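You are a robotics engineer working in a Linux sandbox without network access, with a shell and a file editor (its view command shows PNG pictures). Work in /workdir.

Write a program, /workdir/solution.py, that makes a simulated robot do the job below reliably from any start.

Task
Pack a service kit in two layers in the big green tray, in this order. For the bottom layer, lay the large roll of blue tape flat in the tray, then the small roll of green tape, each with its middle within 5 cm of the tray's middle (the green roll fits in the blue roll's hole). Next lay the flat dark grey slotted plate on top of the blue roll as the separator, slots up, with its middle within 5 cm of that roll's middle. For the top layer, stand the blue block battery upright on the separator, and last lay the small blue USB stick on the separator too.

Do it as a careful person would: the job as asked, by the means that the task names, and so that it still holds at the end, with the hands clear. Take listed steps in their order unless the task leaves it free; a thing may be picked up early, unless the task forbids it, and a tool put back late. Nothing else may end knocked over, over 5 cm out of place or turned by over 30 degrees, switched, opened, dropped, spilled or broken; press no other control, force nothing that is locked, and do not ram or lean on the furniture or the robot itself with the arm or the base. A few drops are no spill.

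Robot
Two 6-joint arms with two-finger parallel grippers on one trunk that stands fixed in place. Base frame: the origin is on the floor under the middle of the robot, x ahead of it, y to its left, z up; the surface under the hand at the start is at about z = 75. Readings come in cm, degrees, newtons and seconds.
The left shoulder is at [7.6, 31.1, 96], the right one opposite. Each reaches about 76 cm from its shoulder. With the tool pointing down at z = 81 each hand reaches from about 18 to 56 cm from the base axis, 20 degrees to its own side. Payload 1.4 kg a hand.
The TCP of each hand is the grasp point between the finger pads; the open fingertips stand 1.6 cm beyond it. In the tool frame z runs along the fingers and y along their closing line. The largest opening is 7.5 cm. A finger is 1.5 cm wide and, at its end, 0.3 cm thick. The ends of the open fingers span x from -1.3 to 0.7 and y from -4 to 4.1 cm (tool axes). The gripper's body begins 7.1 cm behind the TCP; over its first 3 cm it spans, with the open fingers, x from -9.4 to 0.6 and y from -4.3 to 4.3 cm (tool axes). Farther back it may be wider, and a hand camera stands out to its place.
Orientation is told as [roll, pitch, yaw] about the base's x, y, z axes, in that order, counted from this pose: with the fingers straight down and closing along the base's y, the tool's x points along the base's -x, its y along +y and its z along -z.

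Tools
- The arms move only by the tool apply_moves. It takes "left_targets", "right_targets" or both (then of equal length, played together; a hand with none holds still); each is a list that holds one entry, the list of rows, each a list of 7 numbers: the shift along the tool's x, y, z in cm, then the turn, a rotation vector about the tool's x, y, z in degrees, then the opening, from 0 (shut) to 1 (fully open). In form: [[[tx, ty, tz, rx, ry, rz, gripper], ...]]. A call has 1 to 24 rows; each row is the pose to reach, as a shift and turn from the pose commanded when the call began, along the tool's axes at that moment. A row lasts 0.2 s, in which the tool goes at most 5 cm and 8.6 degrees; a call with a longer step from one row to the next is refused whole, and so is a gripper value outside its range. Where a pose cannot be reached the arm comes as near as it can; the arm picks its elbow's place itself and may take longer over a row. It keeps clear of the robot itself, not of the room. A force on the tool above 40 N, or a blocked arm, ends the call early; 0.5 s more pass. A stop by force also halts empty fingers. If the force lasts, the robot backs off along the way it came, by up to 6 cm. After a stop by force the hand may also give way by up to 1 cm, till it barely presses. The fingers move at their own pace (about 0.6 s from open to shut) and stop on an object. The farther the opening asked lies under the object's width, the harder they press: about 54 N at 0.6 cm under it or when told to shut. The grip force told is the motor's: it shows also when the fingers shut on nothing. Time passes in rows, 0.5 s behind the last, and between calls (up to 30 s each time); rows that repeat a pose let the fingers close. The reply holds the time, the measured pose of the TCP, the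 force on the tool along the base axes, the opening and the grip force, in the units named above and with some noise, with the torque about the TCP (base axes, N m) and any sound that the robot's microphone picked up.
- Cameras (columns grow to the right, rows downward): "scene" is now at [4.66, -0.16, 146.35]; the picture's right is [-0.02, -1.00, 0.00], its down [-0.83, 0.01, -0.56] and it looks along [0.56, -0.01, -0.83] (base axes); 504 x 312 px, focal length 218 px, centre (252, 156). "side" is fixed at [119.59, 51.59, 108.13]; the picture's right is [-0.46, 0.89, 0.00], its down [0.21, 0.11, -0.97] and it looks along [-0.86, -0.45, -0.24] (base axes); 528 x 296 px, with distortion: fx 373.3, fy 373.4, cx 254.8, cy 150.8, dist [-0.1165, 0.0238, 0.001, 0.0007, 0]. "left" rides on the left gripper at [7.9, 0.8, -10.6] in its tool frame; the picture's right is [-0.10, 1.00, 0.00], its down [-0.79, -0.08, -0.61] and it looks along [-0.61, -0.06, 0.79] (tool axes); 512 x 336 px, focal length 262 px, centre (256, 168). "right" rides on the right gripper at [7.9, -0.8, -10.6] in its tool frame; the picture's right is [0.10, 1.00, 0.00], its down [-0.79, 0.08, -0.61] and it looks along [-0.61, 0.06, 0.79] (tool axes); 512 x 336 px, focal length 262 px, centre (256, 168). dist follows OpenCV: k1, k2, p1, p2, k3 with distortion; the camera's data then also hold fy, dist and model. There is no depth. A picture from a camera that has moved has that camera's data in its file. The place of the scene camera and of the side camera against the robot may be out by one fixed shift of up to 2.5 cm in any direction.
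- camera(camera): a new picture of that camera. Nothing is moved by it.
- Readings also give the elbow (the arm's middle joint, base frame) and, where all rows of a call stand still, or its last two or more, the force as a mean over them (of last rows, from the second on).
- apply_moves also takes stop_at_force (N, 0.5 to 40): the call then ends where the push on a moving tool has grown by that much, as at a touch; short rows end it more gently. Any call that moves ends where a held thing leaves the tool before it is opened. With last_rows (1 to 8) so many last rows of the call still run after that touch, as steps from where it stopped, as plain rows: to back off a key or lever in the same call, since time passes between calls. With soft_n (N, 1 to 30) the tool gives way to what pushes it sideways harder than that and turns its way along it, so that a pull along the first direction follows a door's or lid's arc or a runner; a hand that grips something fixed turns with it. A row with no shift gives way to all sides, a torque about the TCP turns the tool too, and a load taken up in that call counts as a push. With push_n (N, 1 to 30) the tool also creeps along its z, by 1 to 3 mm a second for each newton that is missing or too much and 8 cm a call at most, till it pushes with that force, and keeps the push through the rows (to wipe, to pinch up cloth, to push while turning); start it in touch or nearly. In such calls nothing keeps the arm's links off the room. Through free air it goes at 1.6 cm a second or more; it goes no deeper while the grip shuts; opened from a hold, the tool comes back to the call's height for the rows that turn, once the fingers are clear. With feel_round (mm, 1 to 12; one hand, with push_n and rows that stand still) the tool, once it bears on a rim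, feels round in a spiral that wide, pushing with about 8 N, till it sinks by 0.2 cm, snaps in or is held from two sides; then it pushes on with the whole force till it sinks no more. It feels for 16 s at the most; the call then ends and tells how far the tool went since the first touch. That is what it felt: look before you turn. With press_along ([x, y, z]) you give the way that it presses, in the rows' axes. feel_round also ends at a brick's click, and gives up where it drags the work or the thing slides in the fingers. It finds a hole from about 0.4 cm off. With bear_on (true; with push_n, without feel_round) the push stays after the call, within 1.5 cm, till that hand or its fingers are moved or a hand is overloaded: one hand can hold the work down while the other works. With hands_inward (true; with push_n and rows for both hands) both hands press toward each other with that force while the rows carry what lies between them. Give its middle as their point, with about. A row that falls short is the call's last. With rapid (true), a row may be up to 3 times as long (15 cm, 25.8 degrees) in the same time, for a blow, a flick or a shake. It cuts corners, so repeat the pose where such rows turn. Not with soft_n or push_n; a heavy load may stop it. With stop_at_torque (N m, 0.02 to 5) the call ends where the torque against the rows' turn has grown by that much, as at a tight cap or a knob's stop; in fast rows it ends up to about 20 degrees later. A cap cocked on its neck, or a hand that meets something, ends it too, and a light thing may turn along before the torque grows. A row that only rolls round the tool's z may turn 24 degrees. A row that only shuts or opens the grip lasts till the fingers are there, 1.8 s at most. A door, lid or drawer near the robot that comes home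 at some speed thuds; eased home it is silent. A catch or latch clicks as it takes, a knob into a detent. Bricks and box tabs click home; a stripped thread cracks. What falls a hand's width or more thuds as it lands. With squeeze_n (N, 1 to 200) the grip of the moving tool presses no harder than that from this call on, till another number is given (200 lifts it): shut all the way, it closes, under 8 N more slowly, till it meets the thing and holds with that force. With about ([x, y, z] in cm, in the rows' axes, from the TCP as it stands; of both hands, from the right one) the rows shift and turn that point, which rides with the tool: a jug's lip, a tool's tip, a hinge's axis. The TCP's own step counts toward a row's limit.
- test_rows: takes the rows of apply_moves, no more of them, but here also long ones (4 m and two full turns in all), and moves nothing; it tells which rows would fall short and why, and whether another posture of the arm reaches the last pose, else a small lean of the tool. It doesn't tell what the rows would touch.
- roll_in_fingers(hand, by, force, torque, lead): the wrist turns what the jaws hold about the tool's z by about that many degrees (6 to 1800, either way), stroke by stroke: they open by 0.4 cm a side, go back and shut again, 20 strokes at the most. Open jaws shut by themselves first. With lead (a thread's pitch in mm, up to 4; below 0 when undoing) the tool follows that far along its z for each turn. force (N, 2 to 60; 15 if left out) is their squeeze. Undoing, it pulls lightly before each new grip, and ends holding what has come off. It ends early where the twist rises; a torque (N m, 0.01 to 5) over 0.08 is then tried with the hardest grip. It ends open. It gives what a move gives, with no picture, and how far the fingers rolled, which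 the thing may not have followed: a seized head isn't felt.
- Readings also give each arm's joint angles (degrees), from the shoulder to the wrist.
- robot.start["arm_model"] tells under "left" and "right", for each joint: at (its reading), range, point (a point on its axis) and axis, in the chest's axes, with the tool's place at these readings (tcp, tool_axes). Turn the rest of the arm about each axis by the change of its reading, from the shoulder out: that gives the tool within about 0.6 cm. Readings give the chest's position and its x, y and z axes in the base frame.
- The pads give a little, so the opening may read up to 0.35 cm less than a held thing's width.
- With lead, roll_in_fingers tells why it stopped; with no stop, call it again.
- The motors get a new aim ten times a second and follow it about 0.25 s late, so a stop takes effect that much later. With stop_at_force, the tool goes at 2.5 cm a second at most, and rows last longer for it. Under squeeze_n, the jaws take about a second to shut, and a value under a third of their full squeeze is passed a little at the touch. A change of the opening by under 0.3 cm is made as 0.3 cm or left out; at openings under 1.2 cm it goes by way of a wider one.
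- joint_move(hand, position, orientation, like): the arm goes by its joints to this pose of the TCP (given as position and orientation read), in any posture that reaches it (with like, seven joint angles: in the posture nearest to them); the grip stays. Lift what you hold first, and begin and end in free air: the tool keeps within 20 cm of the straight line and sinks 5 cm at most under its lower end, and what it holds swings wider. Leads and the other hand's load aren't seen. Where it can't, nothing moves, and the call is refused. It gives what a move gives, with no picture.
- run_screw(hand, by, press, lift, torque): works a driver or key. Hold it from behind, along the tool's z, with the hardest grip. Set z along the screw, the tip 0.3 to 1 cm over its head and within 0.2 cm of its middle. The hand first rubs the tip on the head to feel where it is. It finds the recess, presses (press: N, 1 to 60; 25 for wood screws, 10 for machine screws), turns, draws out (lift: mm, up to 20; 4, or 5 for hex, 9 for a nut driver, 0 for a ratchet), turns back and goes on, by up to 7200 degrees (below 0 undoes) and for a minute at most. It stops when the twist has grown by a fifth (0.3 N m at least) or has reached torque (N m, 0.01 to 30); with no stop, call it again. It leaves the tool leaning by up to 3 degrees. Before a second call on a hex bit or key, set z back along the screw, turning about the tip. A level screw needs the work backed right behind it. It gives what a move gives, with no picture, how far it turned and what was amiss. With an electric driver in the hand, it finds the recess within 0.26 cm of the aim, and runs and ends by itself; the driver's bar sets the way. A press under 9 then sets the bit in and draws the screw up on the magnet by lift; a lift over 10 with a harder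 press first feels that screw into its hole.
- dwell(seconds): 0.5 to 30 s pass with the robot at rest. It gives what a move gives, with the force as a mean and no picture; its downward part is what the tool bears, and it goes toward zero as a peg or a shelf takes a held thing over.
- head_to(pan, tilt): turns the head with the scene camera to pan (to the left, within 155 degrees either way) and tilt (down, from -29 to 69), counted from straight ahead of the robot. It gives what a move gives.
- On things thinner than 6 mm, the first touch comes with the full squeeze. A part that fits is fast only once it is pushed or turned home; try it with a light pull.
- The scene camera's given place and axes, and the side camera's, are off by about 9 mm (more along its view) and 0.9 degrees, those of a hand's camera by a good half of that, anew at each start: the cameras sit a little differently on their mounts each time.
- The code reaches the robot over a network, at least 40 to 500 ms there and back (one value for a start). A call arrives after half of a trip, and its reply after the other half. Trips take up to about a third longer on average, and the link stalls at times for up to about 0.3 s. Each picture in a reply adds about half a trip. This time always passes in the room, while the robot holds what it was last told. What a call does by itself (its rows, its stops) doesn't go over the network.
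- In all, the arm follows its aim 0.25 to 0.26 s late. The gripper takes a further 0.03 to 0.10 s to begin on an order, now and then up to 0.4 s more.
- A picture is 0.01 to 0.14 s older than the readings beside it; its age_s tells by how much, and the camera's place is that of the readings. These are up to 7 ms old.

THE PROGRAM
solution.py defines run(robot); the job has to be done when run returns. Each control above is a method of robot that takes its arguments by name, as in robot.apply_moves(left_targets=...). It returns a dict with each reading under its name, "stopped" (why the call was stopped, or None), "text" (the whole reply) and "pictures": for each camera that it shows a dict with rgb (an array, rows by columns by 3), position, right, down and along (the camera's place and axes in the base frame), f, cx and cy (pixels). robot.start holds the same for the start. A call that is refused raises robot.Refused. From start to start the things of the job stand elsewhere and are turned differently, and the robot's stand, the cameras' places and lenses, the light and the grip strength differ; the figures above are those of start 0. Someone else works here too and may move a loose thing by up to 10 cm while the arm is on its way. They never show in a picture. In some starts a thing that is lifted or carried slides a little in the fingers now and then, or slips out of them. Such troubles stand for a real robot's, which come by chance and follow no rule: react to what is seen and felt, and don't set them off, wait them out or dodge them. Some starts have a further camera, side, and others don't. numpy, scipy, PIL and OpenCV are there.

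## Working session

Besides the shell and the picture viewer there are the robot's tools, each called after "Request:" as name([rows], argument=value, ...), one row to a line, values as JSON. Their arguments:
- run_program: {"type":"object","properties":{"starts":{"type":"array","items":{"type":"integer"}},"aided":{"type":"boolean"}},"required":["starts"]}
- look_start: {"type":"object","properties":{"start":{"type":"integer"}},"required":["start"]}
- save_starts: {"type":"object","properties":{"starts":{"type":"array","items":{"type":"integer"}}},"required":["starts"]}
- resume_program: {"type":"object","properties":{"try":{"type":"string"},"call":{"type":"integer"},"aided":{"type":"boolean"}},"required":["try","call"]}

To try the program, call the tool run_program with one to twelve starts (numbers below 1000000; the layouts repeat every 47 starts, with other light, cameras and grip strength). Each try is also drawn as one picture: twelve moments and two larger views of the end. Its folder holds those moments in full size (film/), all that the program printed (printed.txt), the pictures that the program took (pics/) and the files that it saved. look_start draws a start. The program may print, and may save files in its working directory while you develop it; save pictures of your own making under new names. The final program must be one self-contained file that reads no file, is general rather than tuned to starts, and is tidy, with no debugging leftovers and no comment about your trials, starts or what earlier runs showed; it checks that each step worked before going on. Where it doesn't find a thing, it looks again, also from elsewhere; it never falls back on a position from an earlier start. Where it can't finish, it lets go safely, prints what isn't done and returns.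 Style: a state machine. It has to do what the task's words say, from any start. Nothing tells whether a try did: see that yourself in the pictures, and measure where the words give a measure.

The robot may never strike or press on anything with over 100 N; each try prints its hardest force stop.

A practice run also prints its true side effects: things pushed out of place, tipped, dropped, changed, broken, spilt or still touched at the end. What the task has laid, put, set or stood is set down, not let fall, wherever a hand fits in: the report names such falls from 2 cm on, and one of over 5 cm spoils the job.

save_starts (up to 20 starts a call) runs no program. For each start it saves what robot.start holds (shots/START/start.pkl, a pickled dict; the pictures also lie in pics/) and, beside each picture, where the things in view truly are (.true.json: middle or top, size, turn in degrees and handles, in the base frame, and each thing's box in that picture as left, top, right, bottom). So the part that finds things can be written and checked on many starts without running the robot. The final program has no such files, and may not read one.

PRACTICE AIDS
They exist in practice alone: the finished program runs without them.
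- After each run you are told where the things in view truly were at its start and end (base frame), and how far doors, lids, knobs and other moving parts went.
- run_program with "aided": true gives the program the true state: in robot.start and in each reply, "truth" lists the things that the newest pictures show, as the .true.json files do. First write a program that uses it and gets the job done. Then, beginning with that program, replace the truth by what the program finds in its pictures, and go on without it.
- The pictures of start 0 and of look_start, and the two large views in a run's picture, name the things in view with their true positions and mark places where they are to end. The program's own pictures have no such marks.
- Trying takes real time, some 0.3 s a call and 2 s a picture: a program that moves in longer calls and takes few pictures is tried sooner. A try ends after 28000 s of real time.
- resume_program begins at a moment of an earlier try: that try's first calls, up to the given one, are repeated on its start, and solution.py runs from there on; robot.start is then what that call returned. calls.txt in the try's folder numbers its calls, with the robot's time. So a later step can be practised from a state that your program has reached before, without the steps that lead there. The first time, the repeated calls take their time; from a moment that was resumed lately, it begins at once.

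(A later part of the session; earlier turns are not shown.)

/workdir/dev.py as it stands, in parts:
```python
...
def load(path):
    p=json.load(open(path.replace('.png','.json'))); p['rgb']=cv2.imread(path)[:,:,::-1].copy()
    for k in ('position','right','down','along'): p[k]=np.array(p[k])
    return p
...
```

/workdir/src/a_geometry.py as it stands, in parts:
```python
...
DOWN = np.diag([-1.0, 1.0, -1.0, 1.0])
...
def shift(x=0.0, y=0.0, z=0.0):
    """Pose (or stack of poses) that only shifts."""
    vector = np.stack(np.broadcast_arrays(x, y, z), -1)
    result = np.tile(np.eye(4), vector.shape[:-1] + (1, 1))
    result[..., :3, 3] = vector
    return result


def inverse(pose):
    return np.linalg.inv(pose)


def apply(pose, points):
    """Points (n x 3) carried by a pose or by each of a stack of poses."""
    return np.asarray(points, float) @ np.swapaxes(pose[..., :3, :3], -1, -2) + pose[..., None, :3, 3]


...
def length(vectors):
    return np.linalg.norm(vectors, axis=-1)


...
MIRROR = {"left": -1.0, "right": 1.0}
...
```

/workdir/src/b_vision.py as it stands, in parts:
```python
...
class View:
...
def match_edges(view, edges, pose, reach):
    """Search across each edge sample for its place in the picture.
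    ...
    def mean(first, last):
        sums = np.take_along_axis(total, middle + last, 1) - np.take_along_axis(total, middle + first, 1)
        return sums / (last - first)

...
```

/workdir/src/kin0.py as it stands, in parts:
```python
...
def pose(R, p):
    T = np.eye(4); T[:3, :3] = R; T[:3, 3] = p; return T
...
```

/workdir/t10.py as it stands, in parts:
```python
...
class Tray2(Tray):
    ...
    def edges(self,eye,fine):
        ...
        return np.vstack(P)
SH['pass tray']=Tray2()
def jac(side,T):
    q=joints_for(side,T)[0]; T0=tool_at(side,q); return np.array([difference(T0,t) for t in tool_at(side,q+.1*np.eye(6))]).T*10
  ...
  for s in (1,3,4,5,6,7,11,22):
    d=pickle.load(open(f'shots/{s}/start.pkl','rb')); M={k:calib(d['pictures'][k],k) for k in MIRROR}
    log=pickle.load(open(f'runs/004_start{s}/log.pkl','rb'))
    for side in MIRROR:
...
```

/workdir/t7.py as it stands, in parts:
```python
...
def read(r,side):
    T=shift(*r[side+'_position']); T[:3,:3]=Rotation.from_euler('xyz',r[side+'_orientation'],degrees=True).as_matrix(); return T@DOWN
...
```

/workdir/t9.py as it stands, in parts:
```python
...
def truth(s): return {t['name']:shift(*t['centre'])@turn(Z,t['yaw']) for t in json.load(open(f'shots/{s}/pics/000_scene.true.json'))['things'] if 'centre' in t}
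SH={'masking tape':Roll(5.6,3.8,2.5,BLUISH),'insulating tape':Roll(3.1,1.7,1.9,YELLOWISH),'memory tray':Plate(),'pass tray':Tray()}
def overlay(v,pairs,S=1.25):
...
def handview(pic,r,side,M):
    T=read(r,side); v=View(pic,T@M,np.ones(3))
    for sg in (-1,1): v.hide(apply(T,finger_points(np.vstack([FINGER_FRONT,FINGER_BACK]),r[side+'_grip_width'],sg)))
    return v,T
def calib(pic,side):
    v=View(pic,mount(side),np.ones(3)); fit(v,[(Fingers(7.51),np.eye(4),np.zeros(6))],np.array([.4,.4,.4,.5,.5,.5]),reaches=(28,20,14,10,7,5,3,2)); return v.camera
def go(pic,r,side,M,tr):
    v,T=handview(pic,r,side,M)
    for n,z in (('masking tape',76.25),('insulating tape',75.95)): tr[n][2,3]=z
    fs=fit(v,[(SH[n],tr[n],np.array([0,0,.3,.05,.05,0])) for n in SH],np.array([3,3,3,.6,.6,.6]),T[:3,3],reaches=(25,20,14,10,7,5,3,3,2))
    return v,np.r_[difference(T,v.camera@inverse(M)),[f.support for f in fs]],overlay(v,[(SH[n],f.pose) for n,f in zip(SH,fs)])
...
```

View /workdir/v/a.png

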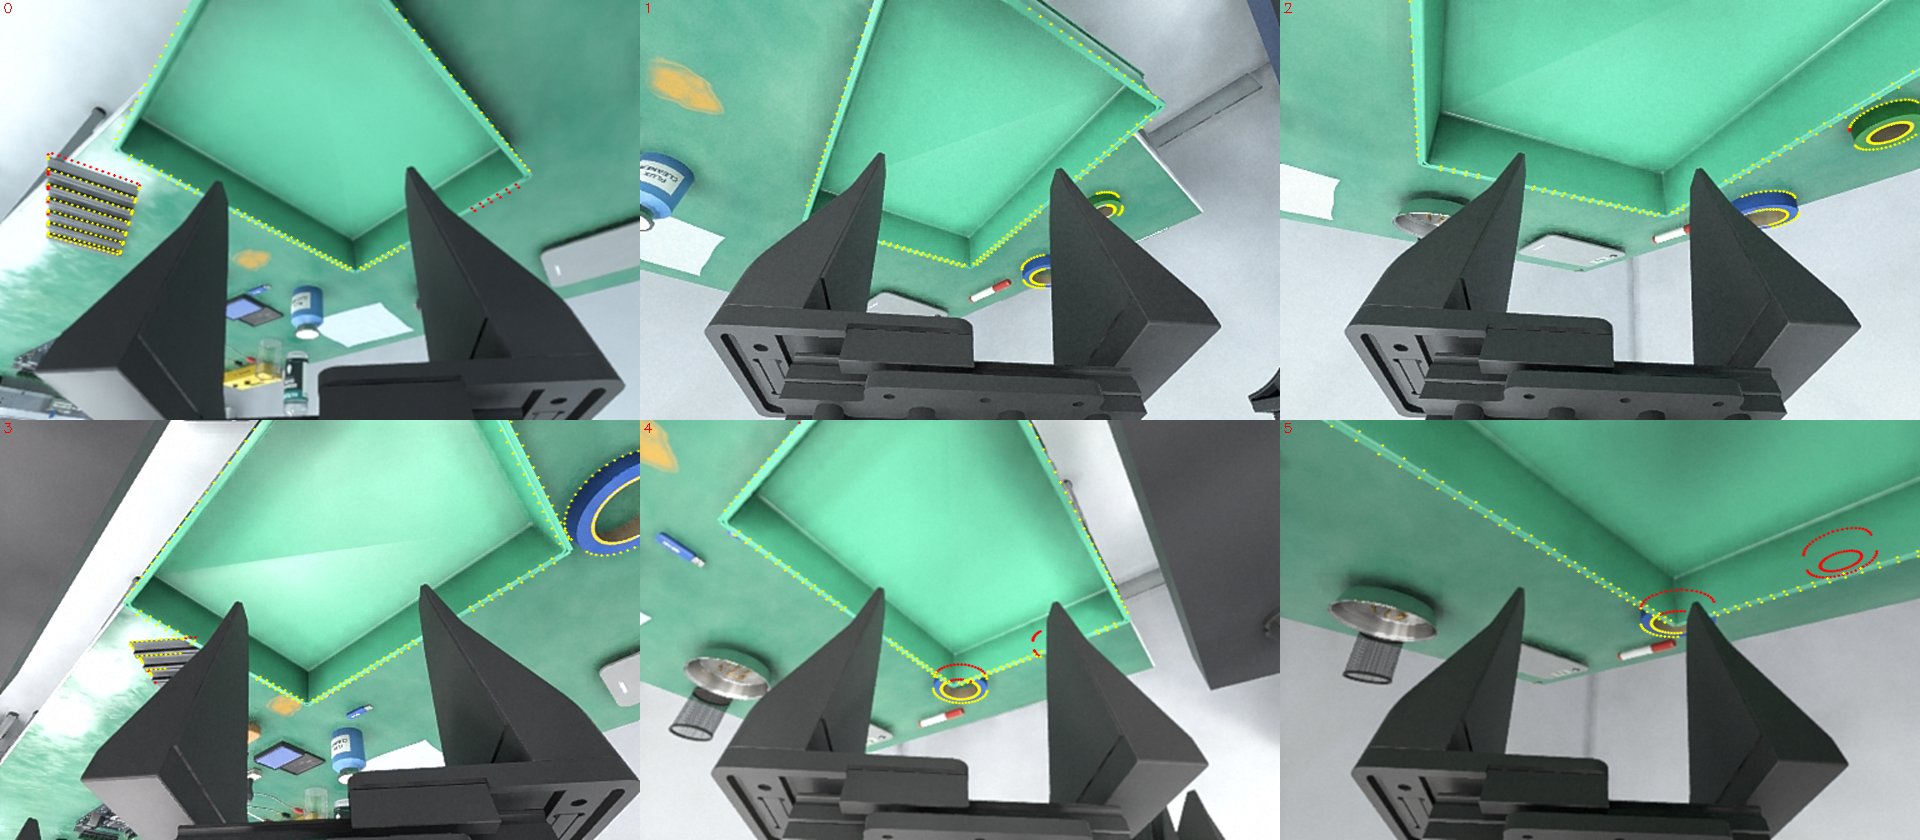

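View /workdir/v/b.png

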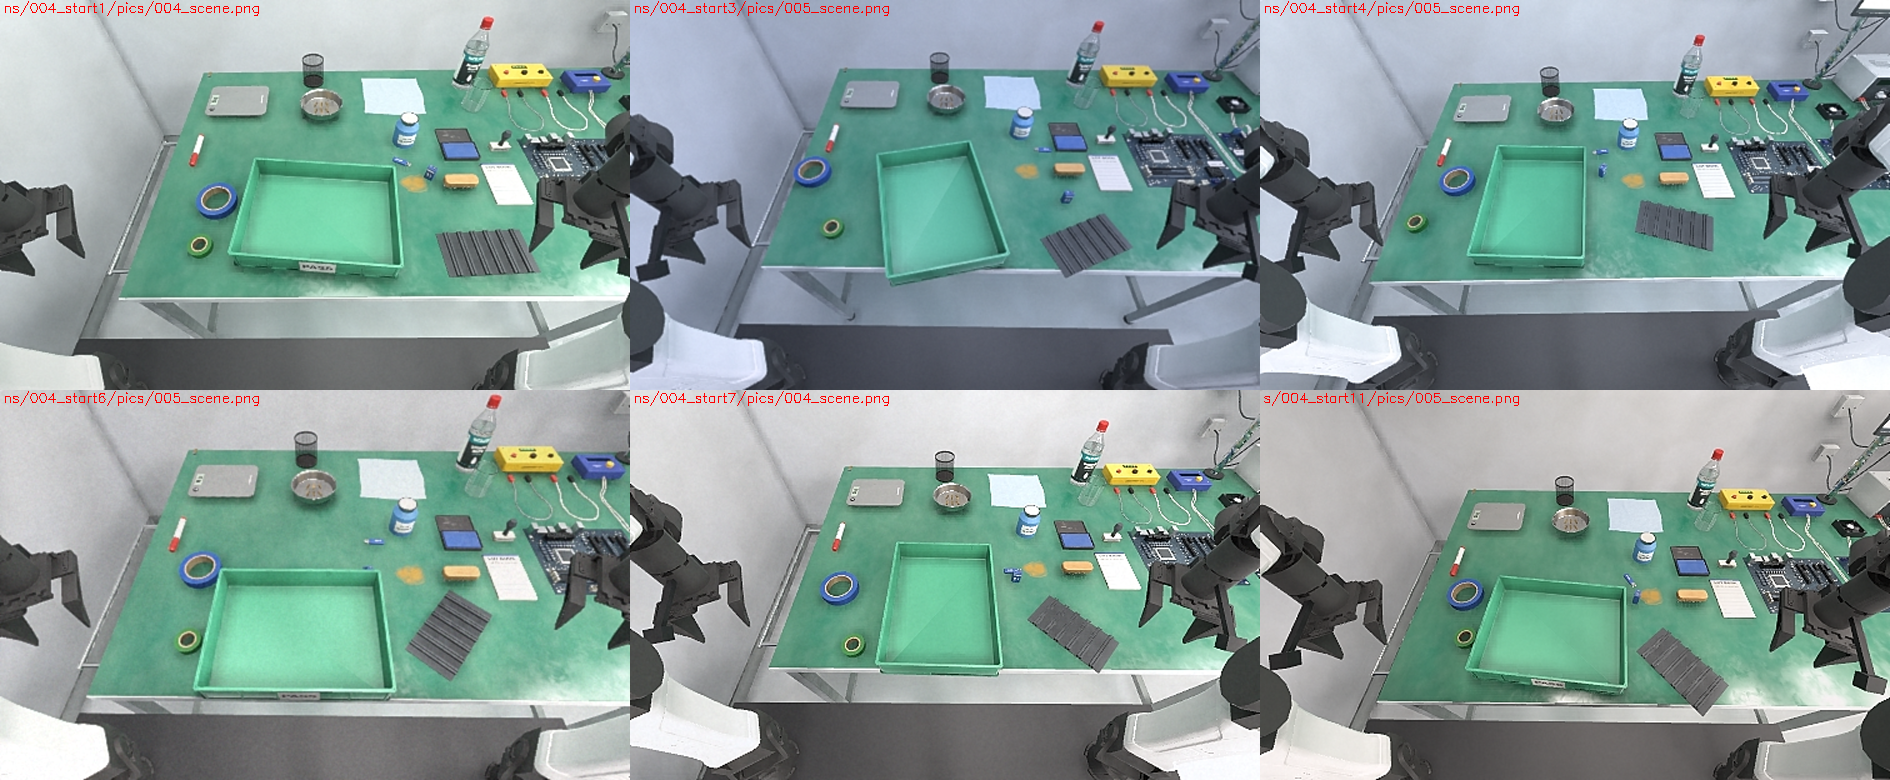

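```bash
cd /workdir; cat > t11.py <<'E'
from t10 import *
from scipy.optimize import least_squares
views=[]
def tr_(s):
    tr=truth(s); tr['masking tape'][2,3]=76.25; tr['insulating tape'][2,3]=75.95; return tr
for s in range(36):
    d=pickle.load(open(f'shots/{s}/start.pkl','rb'))
    for side in MIRROR:
        M=calib(d['pictures'][side],side); v,T=handview(d['pictures'][side],d,side,M); views.append((s,v,T,['pass tray']+(['memory tray'] if side=='right' else ['masking tape','insulating tape'])))
t=SH['pass tray']
def setp(p):
    t.o=np.array([20,15])+p[0]; t.zo=3.5+p[1]; t.i=np.array([20,15])+p[2]; t.zi=3.5+p[3]
    SH['masking tape'].radius=5.6+p[4]; SH['masking tape'].hole=3.8+p[5]; SH['insulating tape'].radius=3.1+p[6]; SH['insulating tape'].hole=1.7+p[7]
    SH['memory tray'].half=np.array([6+p[8],11.25+p[8],.5]); SH['memory tray'].pitch=3.5+p[9]; SH['memory tray'].base=-.2+p[10]
p=np.array([.45,0,-.4,0]+[0]*7)
for it in range(3):
    H=np.eye(len(p))*1.; g=np.zeros(len(p))
    for s,v,T,names in views:
        setp(p); tr=tr_(s)
        fs=fit(v,[(SH[n],tr[n],np.array([0,0,.3,.03,.03,0])) for n in names],np.array([3,3,3,.6,.6,.6]),T[:3,3],reaches=(25,20,14,10,7,5,3,3,2) if it==0 else (3,2))
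        if fs[0].support<.8: continue
        rows=[];os_=[]
        for k,(n,f) in enumerate(zip(names,fs)):
            if f.support<.8: continue
            eye=(inverse(f.pose)@v.camera)[:3,3]; setp(p); E=SH[n].edges(eye,1); P,S,o,fo=match_edges(v,E,f.pose,2)
            W=apply(f.pose,E[:,:3]); ix=[np.argmin(length(W-q)) for q in P]; D=[]
            for j in range(len(p)):
                setp(p+1e-4*np.eye(len(p))[j]); D.append((((SH[n].edges(eye,1)[:,:3]-E[:,:3])@f.pose[:3,:3].T)[ix]*S).sum(1)*1e4)
            yaw=np.zeros((len(P),3)); yaw[:,k]=np.radians(np.cross(P-f.pose[:3,3],S))[:,2]
            rows.append(np.c_[np.array(D).T,np.radians(np.cross(P-T[:3,3],S)),S,yaw][fo]); os_.append(o[fo])
        A=np.vstack(rows); o=np.concatenate(os_); w=1/(1+o**2); N=(A.T*w)@A+np.diag([0]*len(p)+[.1]*3+[2]*3+[11]*3); b=(A.T*w)@o; m=len(p)
        K=N[:m,m:]@np.linalg.inv(N[m:,m:]); H+=N[:m,:m]-K@N[m:,:m]; g+=b[:m]-K@b[m:]
    p=p+np.linalg.solve(H,g); print(p,np.sqrt(np.diag(np.linalg.inv(H))))
setp(p); print(np.round(p,3).tolist())
allx=[]
for s in (1,3,4,5,6,7,11,22):
    d=pickle.load(open(f'shots/{s}/start.pkl','rb')); M={k:calib(d['pictures'][k],k) for k in MIRROR}
    log=pickle.load(open(f'runs/004_start{s}/log.pkl','rb'))[:-1]
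    for side in MIRROR:
        J=[];Es=[]
        for cam,tag,pic,st in log+[(side,'start',d['pictures'][side],d)]:
            if cam!=side or tag in('battery','usb','tray'): continue
            v,e,im=go(pic,st,cam,M[cam],truth(s))
            if max(e[6:])<.9: continue
            j=jac(side,read(st,side)); j0=jac(side,shift(42,-30*MIRROR[side],85)@DOWN); j[3:]-=j0[3:]
            J.append(np.c_[j,np.eye(6)[:,3:]]); Es.append(e[:6])
        J=np.array(J);Es=np.array(Es); w=np.array([.3,.3,.5,.1,.1,.1]); x=np.linalg.lstsq(np.vstack([(J/w[:,None]).reshape(-1,9),np.diag([1,1,1,.3,.3,.3,1,1,1])]),np.r_[(Es/w).ravel(),np.zeros(9)],rcond=None)[0]; allx.append(x)
        print(s,side,'dq',x,'after',np.sqrt(((Es-J@x)**2).mean(0)))
print(np.std(allx,0))
E
python3 t11.py
```

```text
Traceback (most recent call last):
  File "/workdir/t11.py", line 28, in <module>
    setp(p+1e-4*np.eye(len(p))[j]); D.append((((SH[n].edges(eye,1)[:,:3]-E[:,:3])@f.pose[:3,:3].T)[ix]*S).sum(1)*1e4)
                                                ~~~~~~~~~~~~~~~~~~~~~~~~^~~~~~~~
ValueError: operands could not be broadcast together with shapes (166,3) (170,3) 
```

```bash
cd /workdir && ls && cat src/a_geometry.py
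```

```text
dev.py
mont.py
pics
runs
shots
solution.py
src
start0
t1.py
t10.py
t11.py
t2.py
t3.py
t4.py
t5.py
t6.py
t7.py
t8.py
t9.py
tab.py
tab2.py
v
"""Pack a service kit in two layers in the green tray.

Every thing is found roughly by its colour and then measured by fitting its edges in a hand
camera's picture. A planner picks the grip and the way by the arm's reach and by what stands
around. A state machine takes each thing through find, inspect, grasp, carry, set down and verify.
Lengths are in cm and angles in degrees; a pose is a 4 x 4 matrix.
"""
from dataclasses import dataclass, field
from itertools import product

import cv2
import numpy as np
from scipy.spatial.transform import Rotation

# ------------------------------------------------------------------------------------ geometry

X, Y, Z = np.eye(3)
BENCH = 75.0
DOWN = np.diag([-1.0, 1.0, -1.0, 1.0])


def turn(axis, degrees):
    """Pose (or stack of poses) that turns about an axis through the origin."""
    vector = np.radians(degrees)[..., None] * np.asarray(axis, float)
    result = np.tile(np.eye(4), vector.shape[:-1] + (1, 1))
    result[..., :3, :3] = Rotation.from_rotvec(vector).as_matrix()
    return result


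def shift(x=0.0, y=0.0, z=0.0):
    """Pose (or stack of poses) that only shifts."""
    vector = np.stack(np.broadcast_arrays(x, y, z), -1)
    result = np.tile(np.eye(4), vector.shape[:-1] + (1, 1))
    result[..., :3, 3] = vector
    return result


def inverse(pose):
    return np.linalg.inv(pose)


def apply(pose, points):
    """Points (n x 3) carried by a pose or by each of a stack of poses."""
    return np.asarray(points, float) @ np.swapaxes(pose[..., :3, :3], -1, -2) + pose[..., None, :3, 3]


def nudge(change, pivot):
    """Pose that turns by change[:3] (a rotation vector) about a pivot, then shifts by change[3:]."""
    return shift(*(pivot + change[3:])) @ turn(change[:3], 1.0) @ shift(*-pivot)


def difference(start, end):
    """Rotation vector and shift, in the outer frame's axes, that lead from one pose to another."""
    rotation = Rotation.from_matrix(end[:3, :3] @ start[:3, :3].T).as_rotvec(degrees=True)
    return np.r_[rotation, end[:3, 3] - start[:3, 3]]


def length(vectors):
    return np.linalg.norm(vectors, axis=-1)


def unit(vectors):
    return vectors / np.maximum(length(vectors), 1e-9)[..., None]


def bearing(vectors):
    return np.degrees(np.arctan2(vectors[..., 1], vectors[..., 0]))


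def wrap(degrees, period=360.0):
    return (degrees + period / 2) % period - period / 2


def tilt(pose):
    """Angle between the pose's z and the vertical."""
    return np.degrees(np.arccos(np.clip(pose[..., 2, 2], -1, 1)))


def apart(first, second):
    """Level distance between two poses."""
    return length(first[..., :2, 3] - second[..., :2, 3])


def hand_pose(heading, lean):
    """Tool orientation with a level closing line whose fingers lean from down towards a heading."""
    return turn(Z, heading) @ turn(-Y, lean) @ DOWN


# ---------------------------------------------------------------------------------- kinematics

MIRROR = {"left": -1.0, "right": 1.0}
ARM_BASE = {"left": np.array([6.0, 30.0, 96.0]), "right": np.array([6.0, -30.0, 96.0])}
JOINT_RANGE = np.array([[-148, 173], [-88, 118], [2, 175], [-88, 88], [2, 178], [-118, 118]])
SHOULDER_OFFSET, UPPER_ARM, FOREARM, ELBOW_OFFSET = 2.0, 26.4, 25.22, 13.76
WRIST_LINK, HAND_LINK, FINGER_OFFSET = 7.39, 16.64, 4.4


def joints_for(side, tools):
    """Joint angles for tool poses, and the reach that is left over (below 0: out of reach)."""
    mirror = MIRROR[side]
    x, y, z, place = (tools[..., :3, k] for k in range(4))
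    wrist = place - HAND_LINK * z - FINGER_OFFSET * x - ARM_BASE[side]
    outward = unit(wrist * [1, 1, 0])
    pitch = np.arctan2((z * outward).sum(-1), z[..., 2]) % (2 * np.pi)
    far = (wrist * outward).sum(-1) - SHOULDER_OFFSET - WRIST_LINK * np.sin(pitch)
    high = wrist[..., 2] - WRIST_LINK * np.cos(pitch)
    cosine = (far ** 2 + high ** 2 - UPPER_ARM ** 2 - FOREARM ** 2) / (2 * UPPER_ARM * FOREARM)
    bend = np.arccos(np.clip(cosine, -1, 1))
    shoulder = np.arctan2(far, high) - np.arctan2(FOREARM * np.sin(bend), UPPER_ARM + FOREARM * np.cos(bend))
    elbow = bend + np.radians(ELBOW_OFFSET)
    hinge = np.sin(pitch)[..., None] * Z - np.cos(pitch)[..., None] * outward
    sideways = np.arcsin(np.clip((z * np.cross(Z, outward)).sum(-1), -1, 1))
    roll = np.arctan2((hinge * y).sum(-1), -(hinge * x).sum(-1))
    angles = [mirror * np.radians(bearing(wrist)), shoulder, elbow, pitch - shoulder - elbow,
              np.pi / 2 - mirror * sideways, mirror * roll]
    return np.degrees(np.stack(angles, -1)), UPPER_ARM + FOREARM - np.hypot(far, high)


def tool_at(side, joints):
    """Tool poses for joint angles."""
    mirror = MIRROR[side]
    base, shoulder, elbow, pitch, sideways, roll = np.moveaxis(joints, -1, 0)
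    return (shift(*ARM_BASE[side]) @ turn(Z, mirror * base) @ shift(x=SHOULDER_OFFSET)
            @ turn(Y, shoulder) @ shift(z=UPPER_ARM) @ turn(Y, elbow - ELBOW_OFFSET) @ shift(z=FOREARM)
            @ turn(Y, pitch + ELBOW_OFFSET) @ shift(z=WRIST_LINK) @ turn(X, mirror * (sideways - 90))
            @ turn(Z, mirror * roll) @ shift(FINGER_OFFSET, 0, HAND_LINK))


def slack(side, tools):
    """Roughly how far (cm) tool poses lie inside what the arm can reach."""
    joints, reach = joints_for(side, tools)
    to_limit = np.minimum(joints - JOINT_RANGE[:, 0], JOINT_RANGE[:, 1] - joints).min(-1)
    return np.minimum(reach, to_limit / 4)
```

```bash
cd /workdir && cat src/b_vision.py src/c_shapes.py
```

```text
# -------------------------------------------------------------------------------- edge fitting

FULL_OPENING = 7.5
# One finger in the tool frame, y counted outwards from its pad.
FINGER_FRONT = np.array([[0.7, 0.2, 1.35], [0.7, 0.72, -1.4], [0.7, 2.37, -5.3], [0.6, 2.6, -6.6]])
FINGER_BACK = np.array([[0.55, 0.0, 1.48], [-0.68, 0.0, 1.48], [-4.42, 0.1, -3.3], [-8.0, 0.1, -6.6]])

BRIGHT = np.array([0.3, 0.5, 0.2])
RED = np.array([1.0, 0.0, 0.0])
BLUISH = np.array([0.0, -1.0, 1.0])
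YELLOWISH = np.array([0.5, 0.5, -1.0])
GREENISH = np.array([-0.7, 1.0, 0.0])


class View:
    """A picture with the pose of its camera."""

    def __init__(self, picture, camera, grey):
        self.rgb = np.asarray(picture["rgb"], np.float32) * np.float32(np.mean(grey) / grey)
        self.focal = picture["f"]
        self.centre = np.array([picture["cx"], picture["cy"]]) - 0.5
        self.camera = camera
        self.clear = np.ones(self.rgb.shape[:2], np.uint8)

    def depth(self, points):
        return (points - self.camera[:3, 3]) @ self.camera[:3, 2]

    def project(self, points):
        local = (points - self.camera[:3, 3]) @ self.camera[:3, :3]
        pixels = local[..., :2] / np.maximum(local[..., 2:], 1e-3) * self.focal + self.centre
        return np.clip(pixels, -2e4, 2e4)

    def onto(self, pixels, height):
        """Where the rays through some pixels meet a level plane."""
        flat = (np.asarray(pixels, float) - self.centre) / self.focal
        rays = flat @ self.camera[:3, :2].T + self.camera[:3, 2]
        return self.camera[:3, 3] + rays * (height - self.camera[2, 3]) / np.minimum(rays[..., 2:], -1e-3)

    def hide(self, points, border=2):
        """Mark what the hull of some points covers as not to be looked at."""
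        hull = cv2.convexHull(self.project(points).round().astype(np.int32))
        cv2.fillConvexPoly(self.clear, hull, 0)
        cv2.polylines(self.clear, [hull], True, 0, 2 * border)

    def shows(self, points):
        return sample(self.clear, self.project(points)[None], cv2.INTER_NEAREST)[0] > 0


def sample(image, pixels, way=cv2.INTER_LINEAR):
    return cv2.remap(image, np.float32(pixels), None, way)


def edge(points, along, across, colour, width=0.0):
    """Edge samples. Without a width the colour steps up towards across; with one it is a stripe."""
    columns = [np.broadcast_to(part, points.shape) for part in (points, along, across, colour)]
    return np.hstack(columns + [np.full((len(points), 1), width)])


def straight_edge(start, end, across, colour, width=0.0, spacing=0.8):
    start, end = np.asarray(start, float), np.asarray(end, float)
    count = max(2, round(length(end - start) / spacing))
    points = start + (end - start) * ((np.arange(count) + 0.5) / count)[:, None]
    return edge(points, unit(end - start), across, colour, width)


def match_edges(view, edges, pose, reach):
    """Search across each edge sample for its place in the picture.

    Gives for the samples in view: their places, how their pixel offsets grow with a shift of the
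    place, the offsets found and whether anything was found.
    """
    points = apply(pose, edges[:, :3])
    pixels = view.project(points)
    along = unit(view.project(points + 0.01 * edges[:, 3:6] @ pose[:3, :3].T) - pixels)
    normal = along[:, ::-1] * [1, -1]
    slope = np.stack([((view.project(points + 0.01 * axis) - pixels) * normal).sum(1) for axis in (X, Y, Z)], 1) * 100
    scale = (slope * (edges[:, 6:9] @ pose[:3, :3].T)).sum(1)
    normal, slope = normal * np.sign(scale)[:, None], slope * np.sign(scale)[:, None]
    ends = pixels[:, None] + np.array([-2.0, 0.0, 2.0])[:, None] * normal[:, None]
    seen = sample(view.clear, ends, cv2.INTER_NEAREST).all(1) & (view.depth(points) > 2)

    half = np.clip(np.round(abs(scale) * edges[:, 12]), 1, 12).astype(int)[:, None]
    stripe = edges[:, 12:13] > 0
    flank, span = 3, int(2 * reach) + 1
    steps = (np.arange(-span - 16, span + 16) + 0.5) / 2
    lines = pixels[:, None] + steps[:, None] * normal[:, None]
    colours = sum(sample(view.rgb, lines + k * along[:, None]) for k in (-1.2, 0, 1.2)) / 3
    total = np.pad((colours * edges[:, None, 9:12]).sum(2).cumsum(1), ((0, 0), (1, 0)))
    middle = np.tile(np.arange(16, 2 * span + 17), (len(edges), 1))

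    def mean(first, last):
        sums = np.take_along_axis(total, middle + last, 1) - np.take_along_axis(total, middle + first, 1)
        return sums / (last - first)

    before, inside, after = mean(-half - flank, -half), mean(-half, half), mean(half, half + flank)
    response = np.where(stripe, inside - (before + after) / 2, mean(0, flank) - mean(-flank, 0))
    response /= colours.mean((1, 2))[:, None] + 10
    open_line = cv2.erode(sample(view.clear, lines, cv2.INTER_NEAREST), np.ones((1, 7), np.uint8))
    usable = (~stripe | (inside > np.maximum(before, after))) & (np.take_along_axis(open_line, middle, 1) > 0)
    left, peak, right = response[:, :-2], response[:, 1:-1], response[:, 2:]
    offsets = np.arange(1 - span, span) / 2
    merit = peak * ((peak >= left) & (peak > right) & usable[:, 1:-1]) * np.exp(-0.7 * (offsets / reach) ** 2)
    best = np.arange(len(edges)), merit.argmax(1)
    curve = np.maximum(2 * peak[best] - left[best] - right[best], 1e-9)
    offset = offsets[best[1]] + np.clip((right[best] - left[best]) / curve, -1, 1) / 4
    return points[seen], slope[seen], offset[seen], (merit[best] > 0.03)[seen]


@dataclass
class Fit:
    """A shape's pose as a picture shows it."""
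    pose: np.ndarray
    support: float = 0.0  # share of the edges in view that lie where they should
    seen: float = 0.0  # share of the edges that are in view


def fit(view, items, camera_spread=None, pivot=None, reaches=(10, 7, 5, 3, 3, 2)):
    """Fit shapes, and with a spread also the view's camera, to the edges in the picture.

    Each item is (shape, guessed pose, spread). A spread holds the expected errors of the turn and
    the shift along the outer frame's axes.
    """
    spreads = [camera_spread if camera_spread is not None else np.zeros(6)] + [item[2] for item in items]
    prior = np.diag(1 / np.maximum(np.concatenate(spreads), 1e-3) ** 2)
    camera = view.camera
    pivot = camera[:3, 3] if pivot is None else pivot
    changes = np.zeros((len(spreads), 6))
    fits = [Fit(pose) for _, pose, _ in items]
    for reach in reaches:
        rows, offsets = [], []
        for k, ((shape, _, _), result) in enumerate(zip(items, fits)):
            edges = shape.edges((inverse(result.pose) @ view.camera)[:3, 3], reach <= 3)
            points, slope, offset, found = match_edges(view, edges, result.pose, reach)
            result.seen = len(points) / len(edges)
            result.support = (found & (abs(offset) < 1.3)).sum() / max(len(points), 8)
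            block = np.zeros((len(points), len(spreads), 6))
            block[:, 0] = -np.c_[np.radians(np.cross(points - pivot - changes[0, 3:], slope)), slope]
            block[:, k + 1] = np.c_[np.radians(np.cross(points - result.pose[:3, 3], slope)), slope]
            rows.append(block[found].reshape(-1, changes.size))
            offsets.append(offset[found])
        rows, offsets = np.vstack(rows), np.concatenate(offsets)
        step = np.zeros(changes.size)
        for tolerance in np.geomspace(reach, max(0.7, reach / 5), 5):
            weighted = rows.T * 0.7 / (1 + ((offsets - rows @ step) / tolerance) ** 2)
            step = np.linalg.solve(weighted @ rows + prior, weighted @ offsets - prior @ changes.ravel())
        changes += step.reshape(-1, 6)
        view.camera = nudge(changes[0], pivot) @ camera
        for (_, pose, _), result, change in zip(items, fits, changes[1:]):
            result.pose = nudge(change, pose[:3, 3]) @ pose
    return fits


def finger_points(outline, opening, sign):
    return (outline + [0, opening / 2, 0]) * [1, sign, 1]


class Fingers:
    """The outline of the open fingers, by which a hand camera's place on its mount is measured."""

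    def __init__(self, opening):
        self.opening = opening

    def edges(self, eye, fine):
        parts = []
        for sign in (-1, 1):
            front, back = (finger_points(line, self.opening, sign) for line in (FINGER_FRONT, FINGER_BACK))
            for k, spacing in enumerate((0.15, 0.4)):
                parts.append(straight_edge(front[k], front[k + 1], sign * Y, BRIGHT, spacing=spacing))
                parts.append(straight_edge(back[k], back[k + 1], Z - X, BRIGHT, spacing=spacing))
        return np.vstack(parts)


# -------------------------------------------------------------------------------------- shapes

class Roll:
    def __init__(self, radius, hole, height, colour):
        self.radius, self.hole, self.height, self.colour = radius, hole, height, colour
        self.core = 0.3

    def edges(self, eye, fine):
        out = turn(Z, np.arange(0.0, 360, 7.5))[:, :3, 0]
        along, top = np.cross(Z, out), Z * self.height / 2
        outline = out * self.radius + np.where((out @ eye > self.radius)[:, None], -top, top)
        return np.vstack([edge(out * (self.hole + self.core / 2) + top, along, out, RED, self.core),
                          edge(outline, along, -out, self.colour)])


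class Plate:
    half = np.array([6.0, 11.25, 0.5])
    base = -0.2
    pitch = 3.5
    def edges(self, eye, fine):
        wide, long, top = self.half
        slots = self.pitch * (np.arange(6) - 2.5)
        parts = []
        for sign in (-1, 1):
            end = -top + 0.1 if sign * eye[1] > long else self.base
            parts.append(straight_edge([-wide, sign * long, end], [wide, sign * long, end], sign * Y, GREENISH))
            side = -top + 0.1 if sign * eye[0] > wide else self.base
            for middle in self.pitch * np.arange(-3, 4):
                parts.append(straight_edge([sign * wide, middle - 0.7, side], [sign * wide, middle + 0.7, side],
                                           sign * X, GREENISH, spacing=0.4))
        if fine:
            parts += [straight_edge([-wide, y, top], [wide, y, top], Y, -BRIGHT, 0.27) for y in slots]
        return np.vstack(parts)


class Tray:
    half = np.array([20.0, 15.0, 3.5])
    rim = np.array([20.0, 15.0])
    def edges(self, eye, fine):
        long, wide = self.rim
        parts = []
        for sign in (-1, 1):
            parts.append(straight_edge([1 - long, sign * wide, 3.5], [long - 1, sign * wide, 3.5], Y, BRIGHT, 0.9, 1.2))
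            parts.append(straight_edge([sign * long, 1 - wide, 3.5], [sign * long, wide - 1, 3.5], X, BRIGHT, 0.9, 1.2))
        return np.vstack(parts)
```

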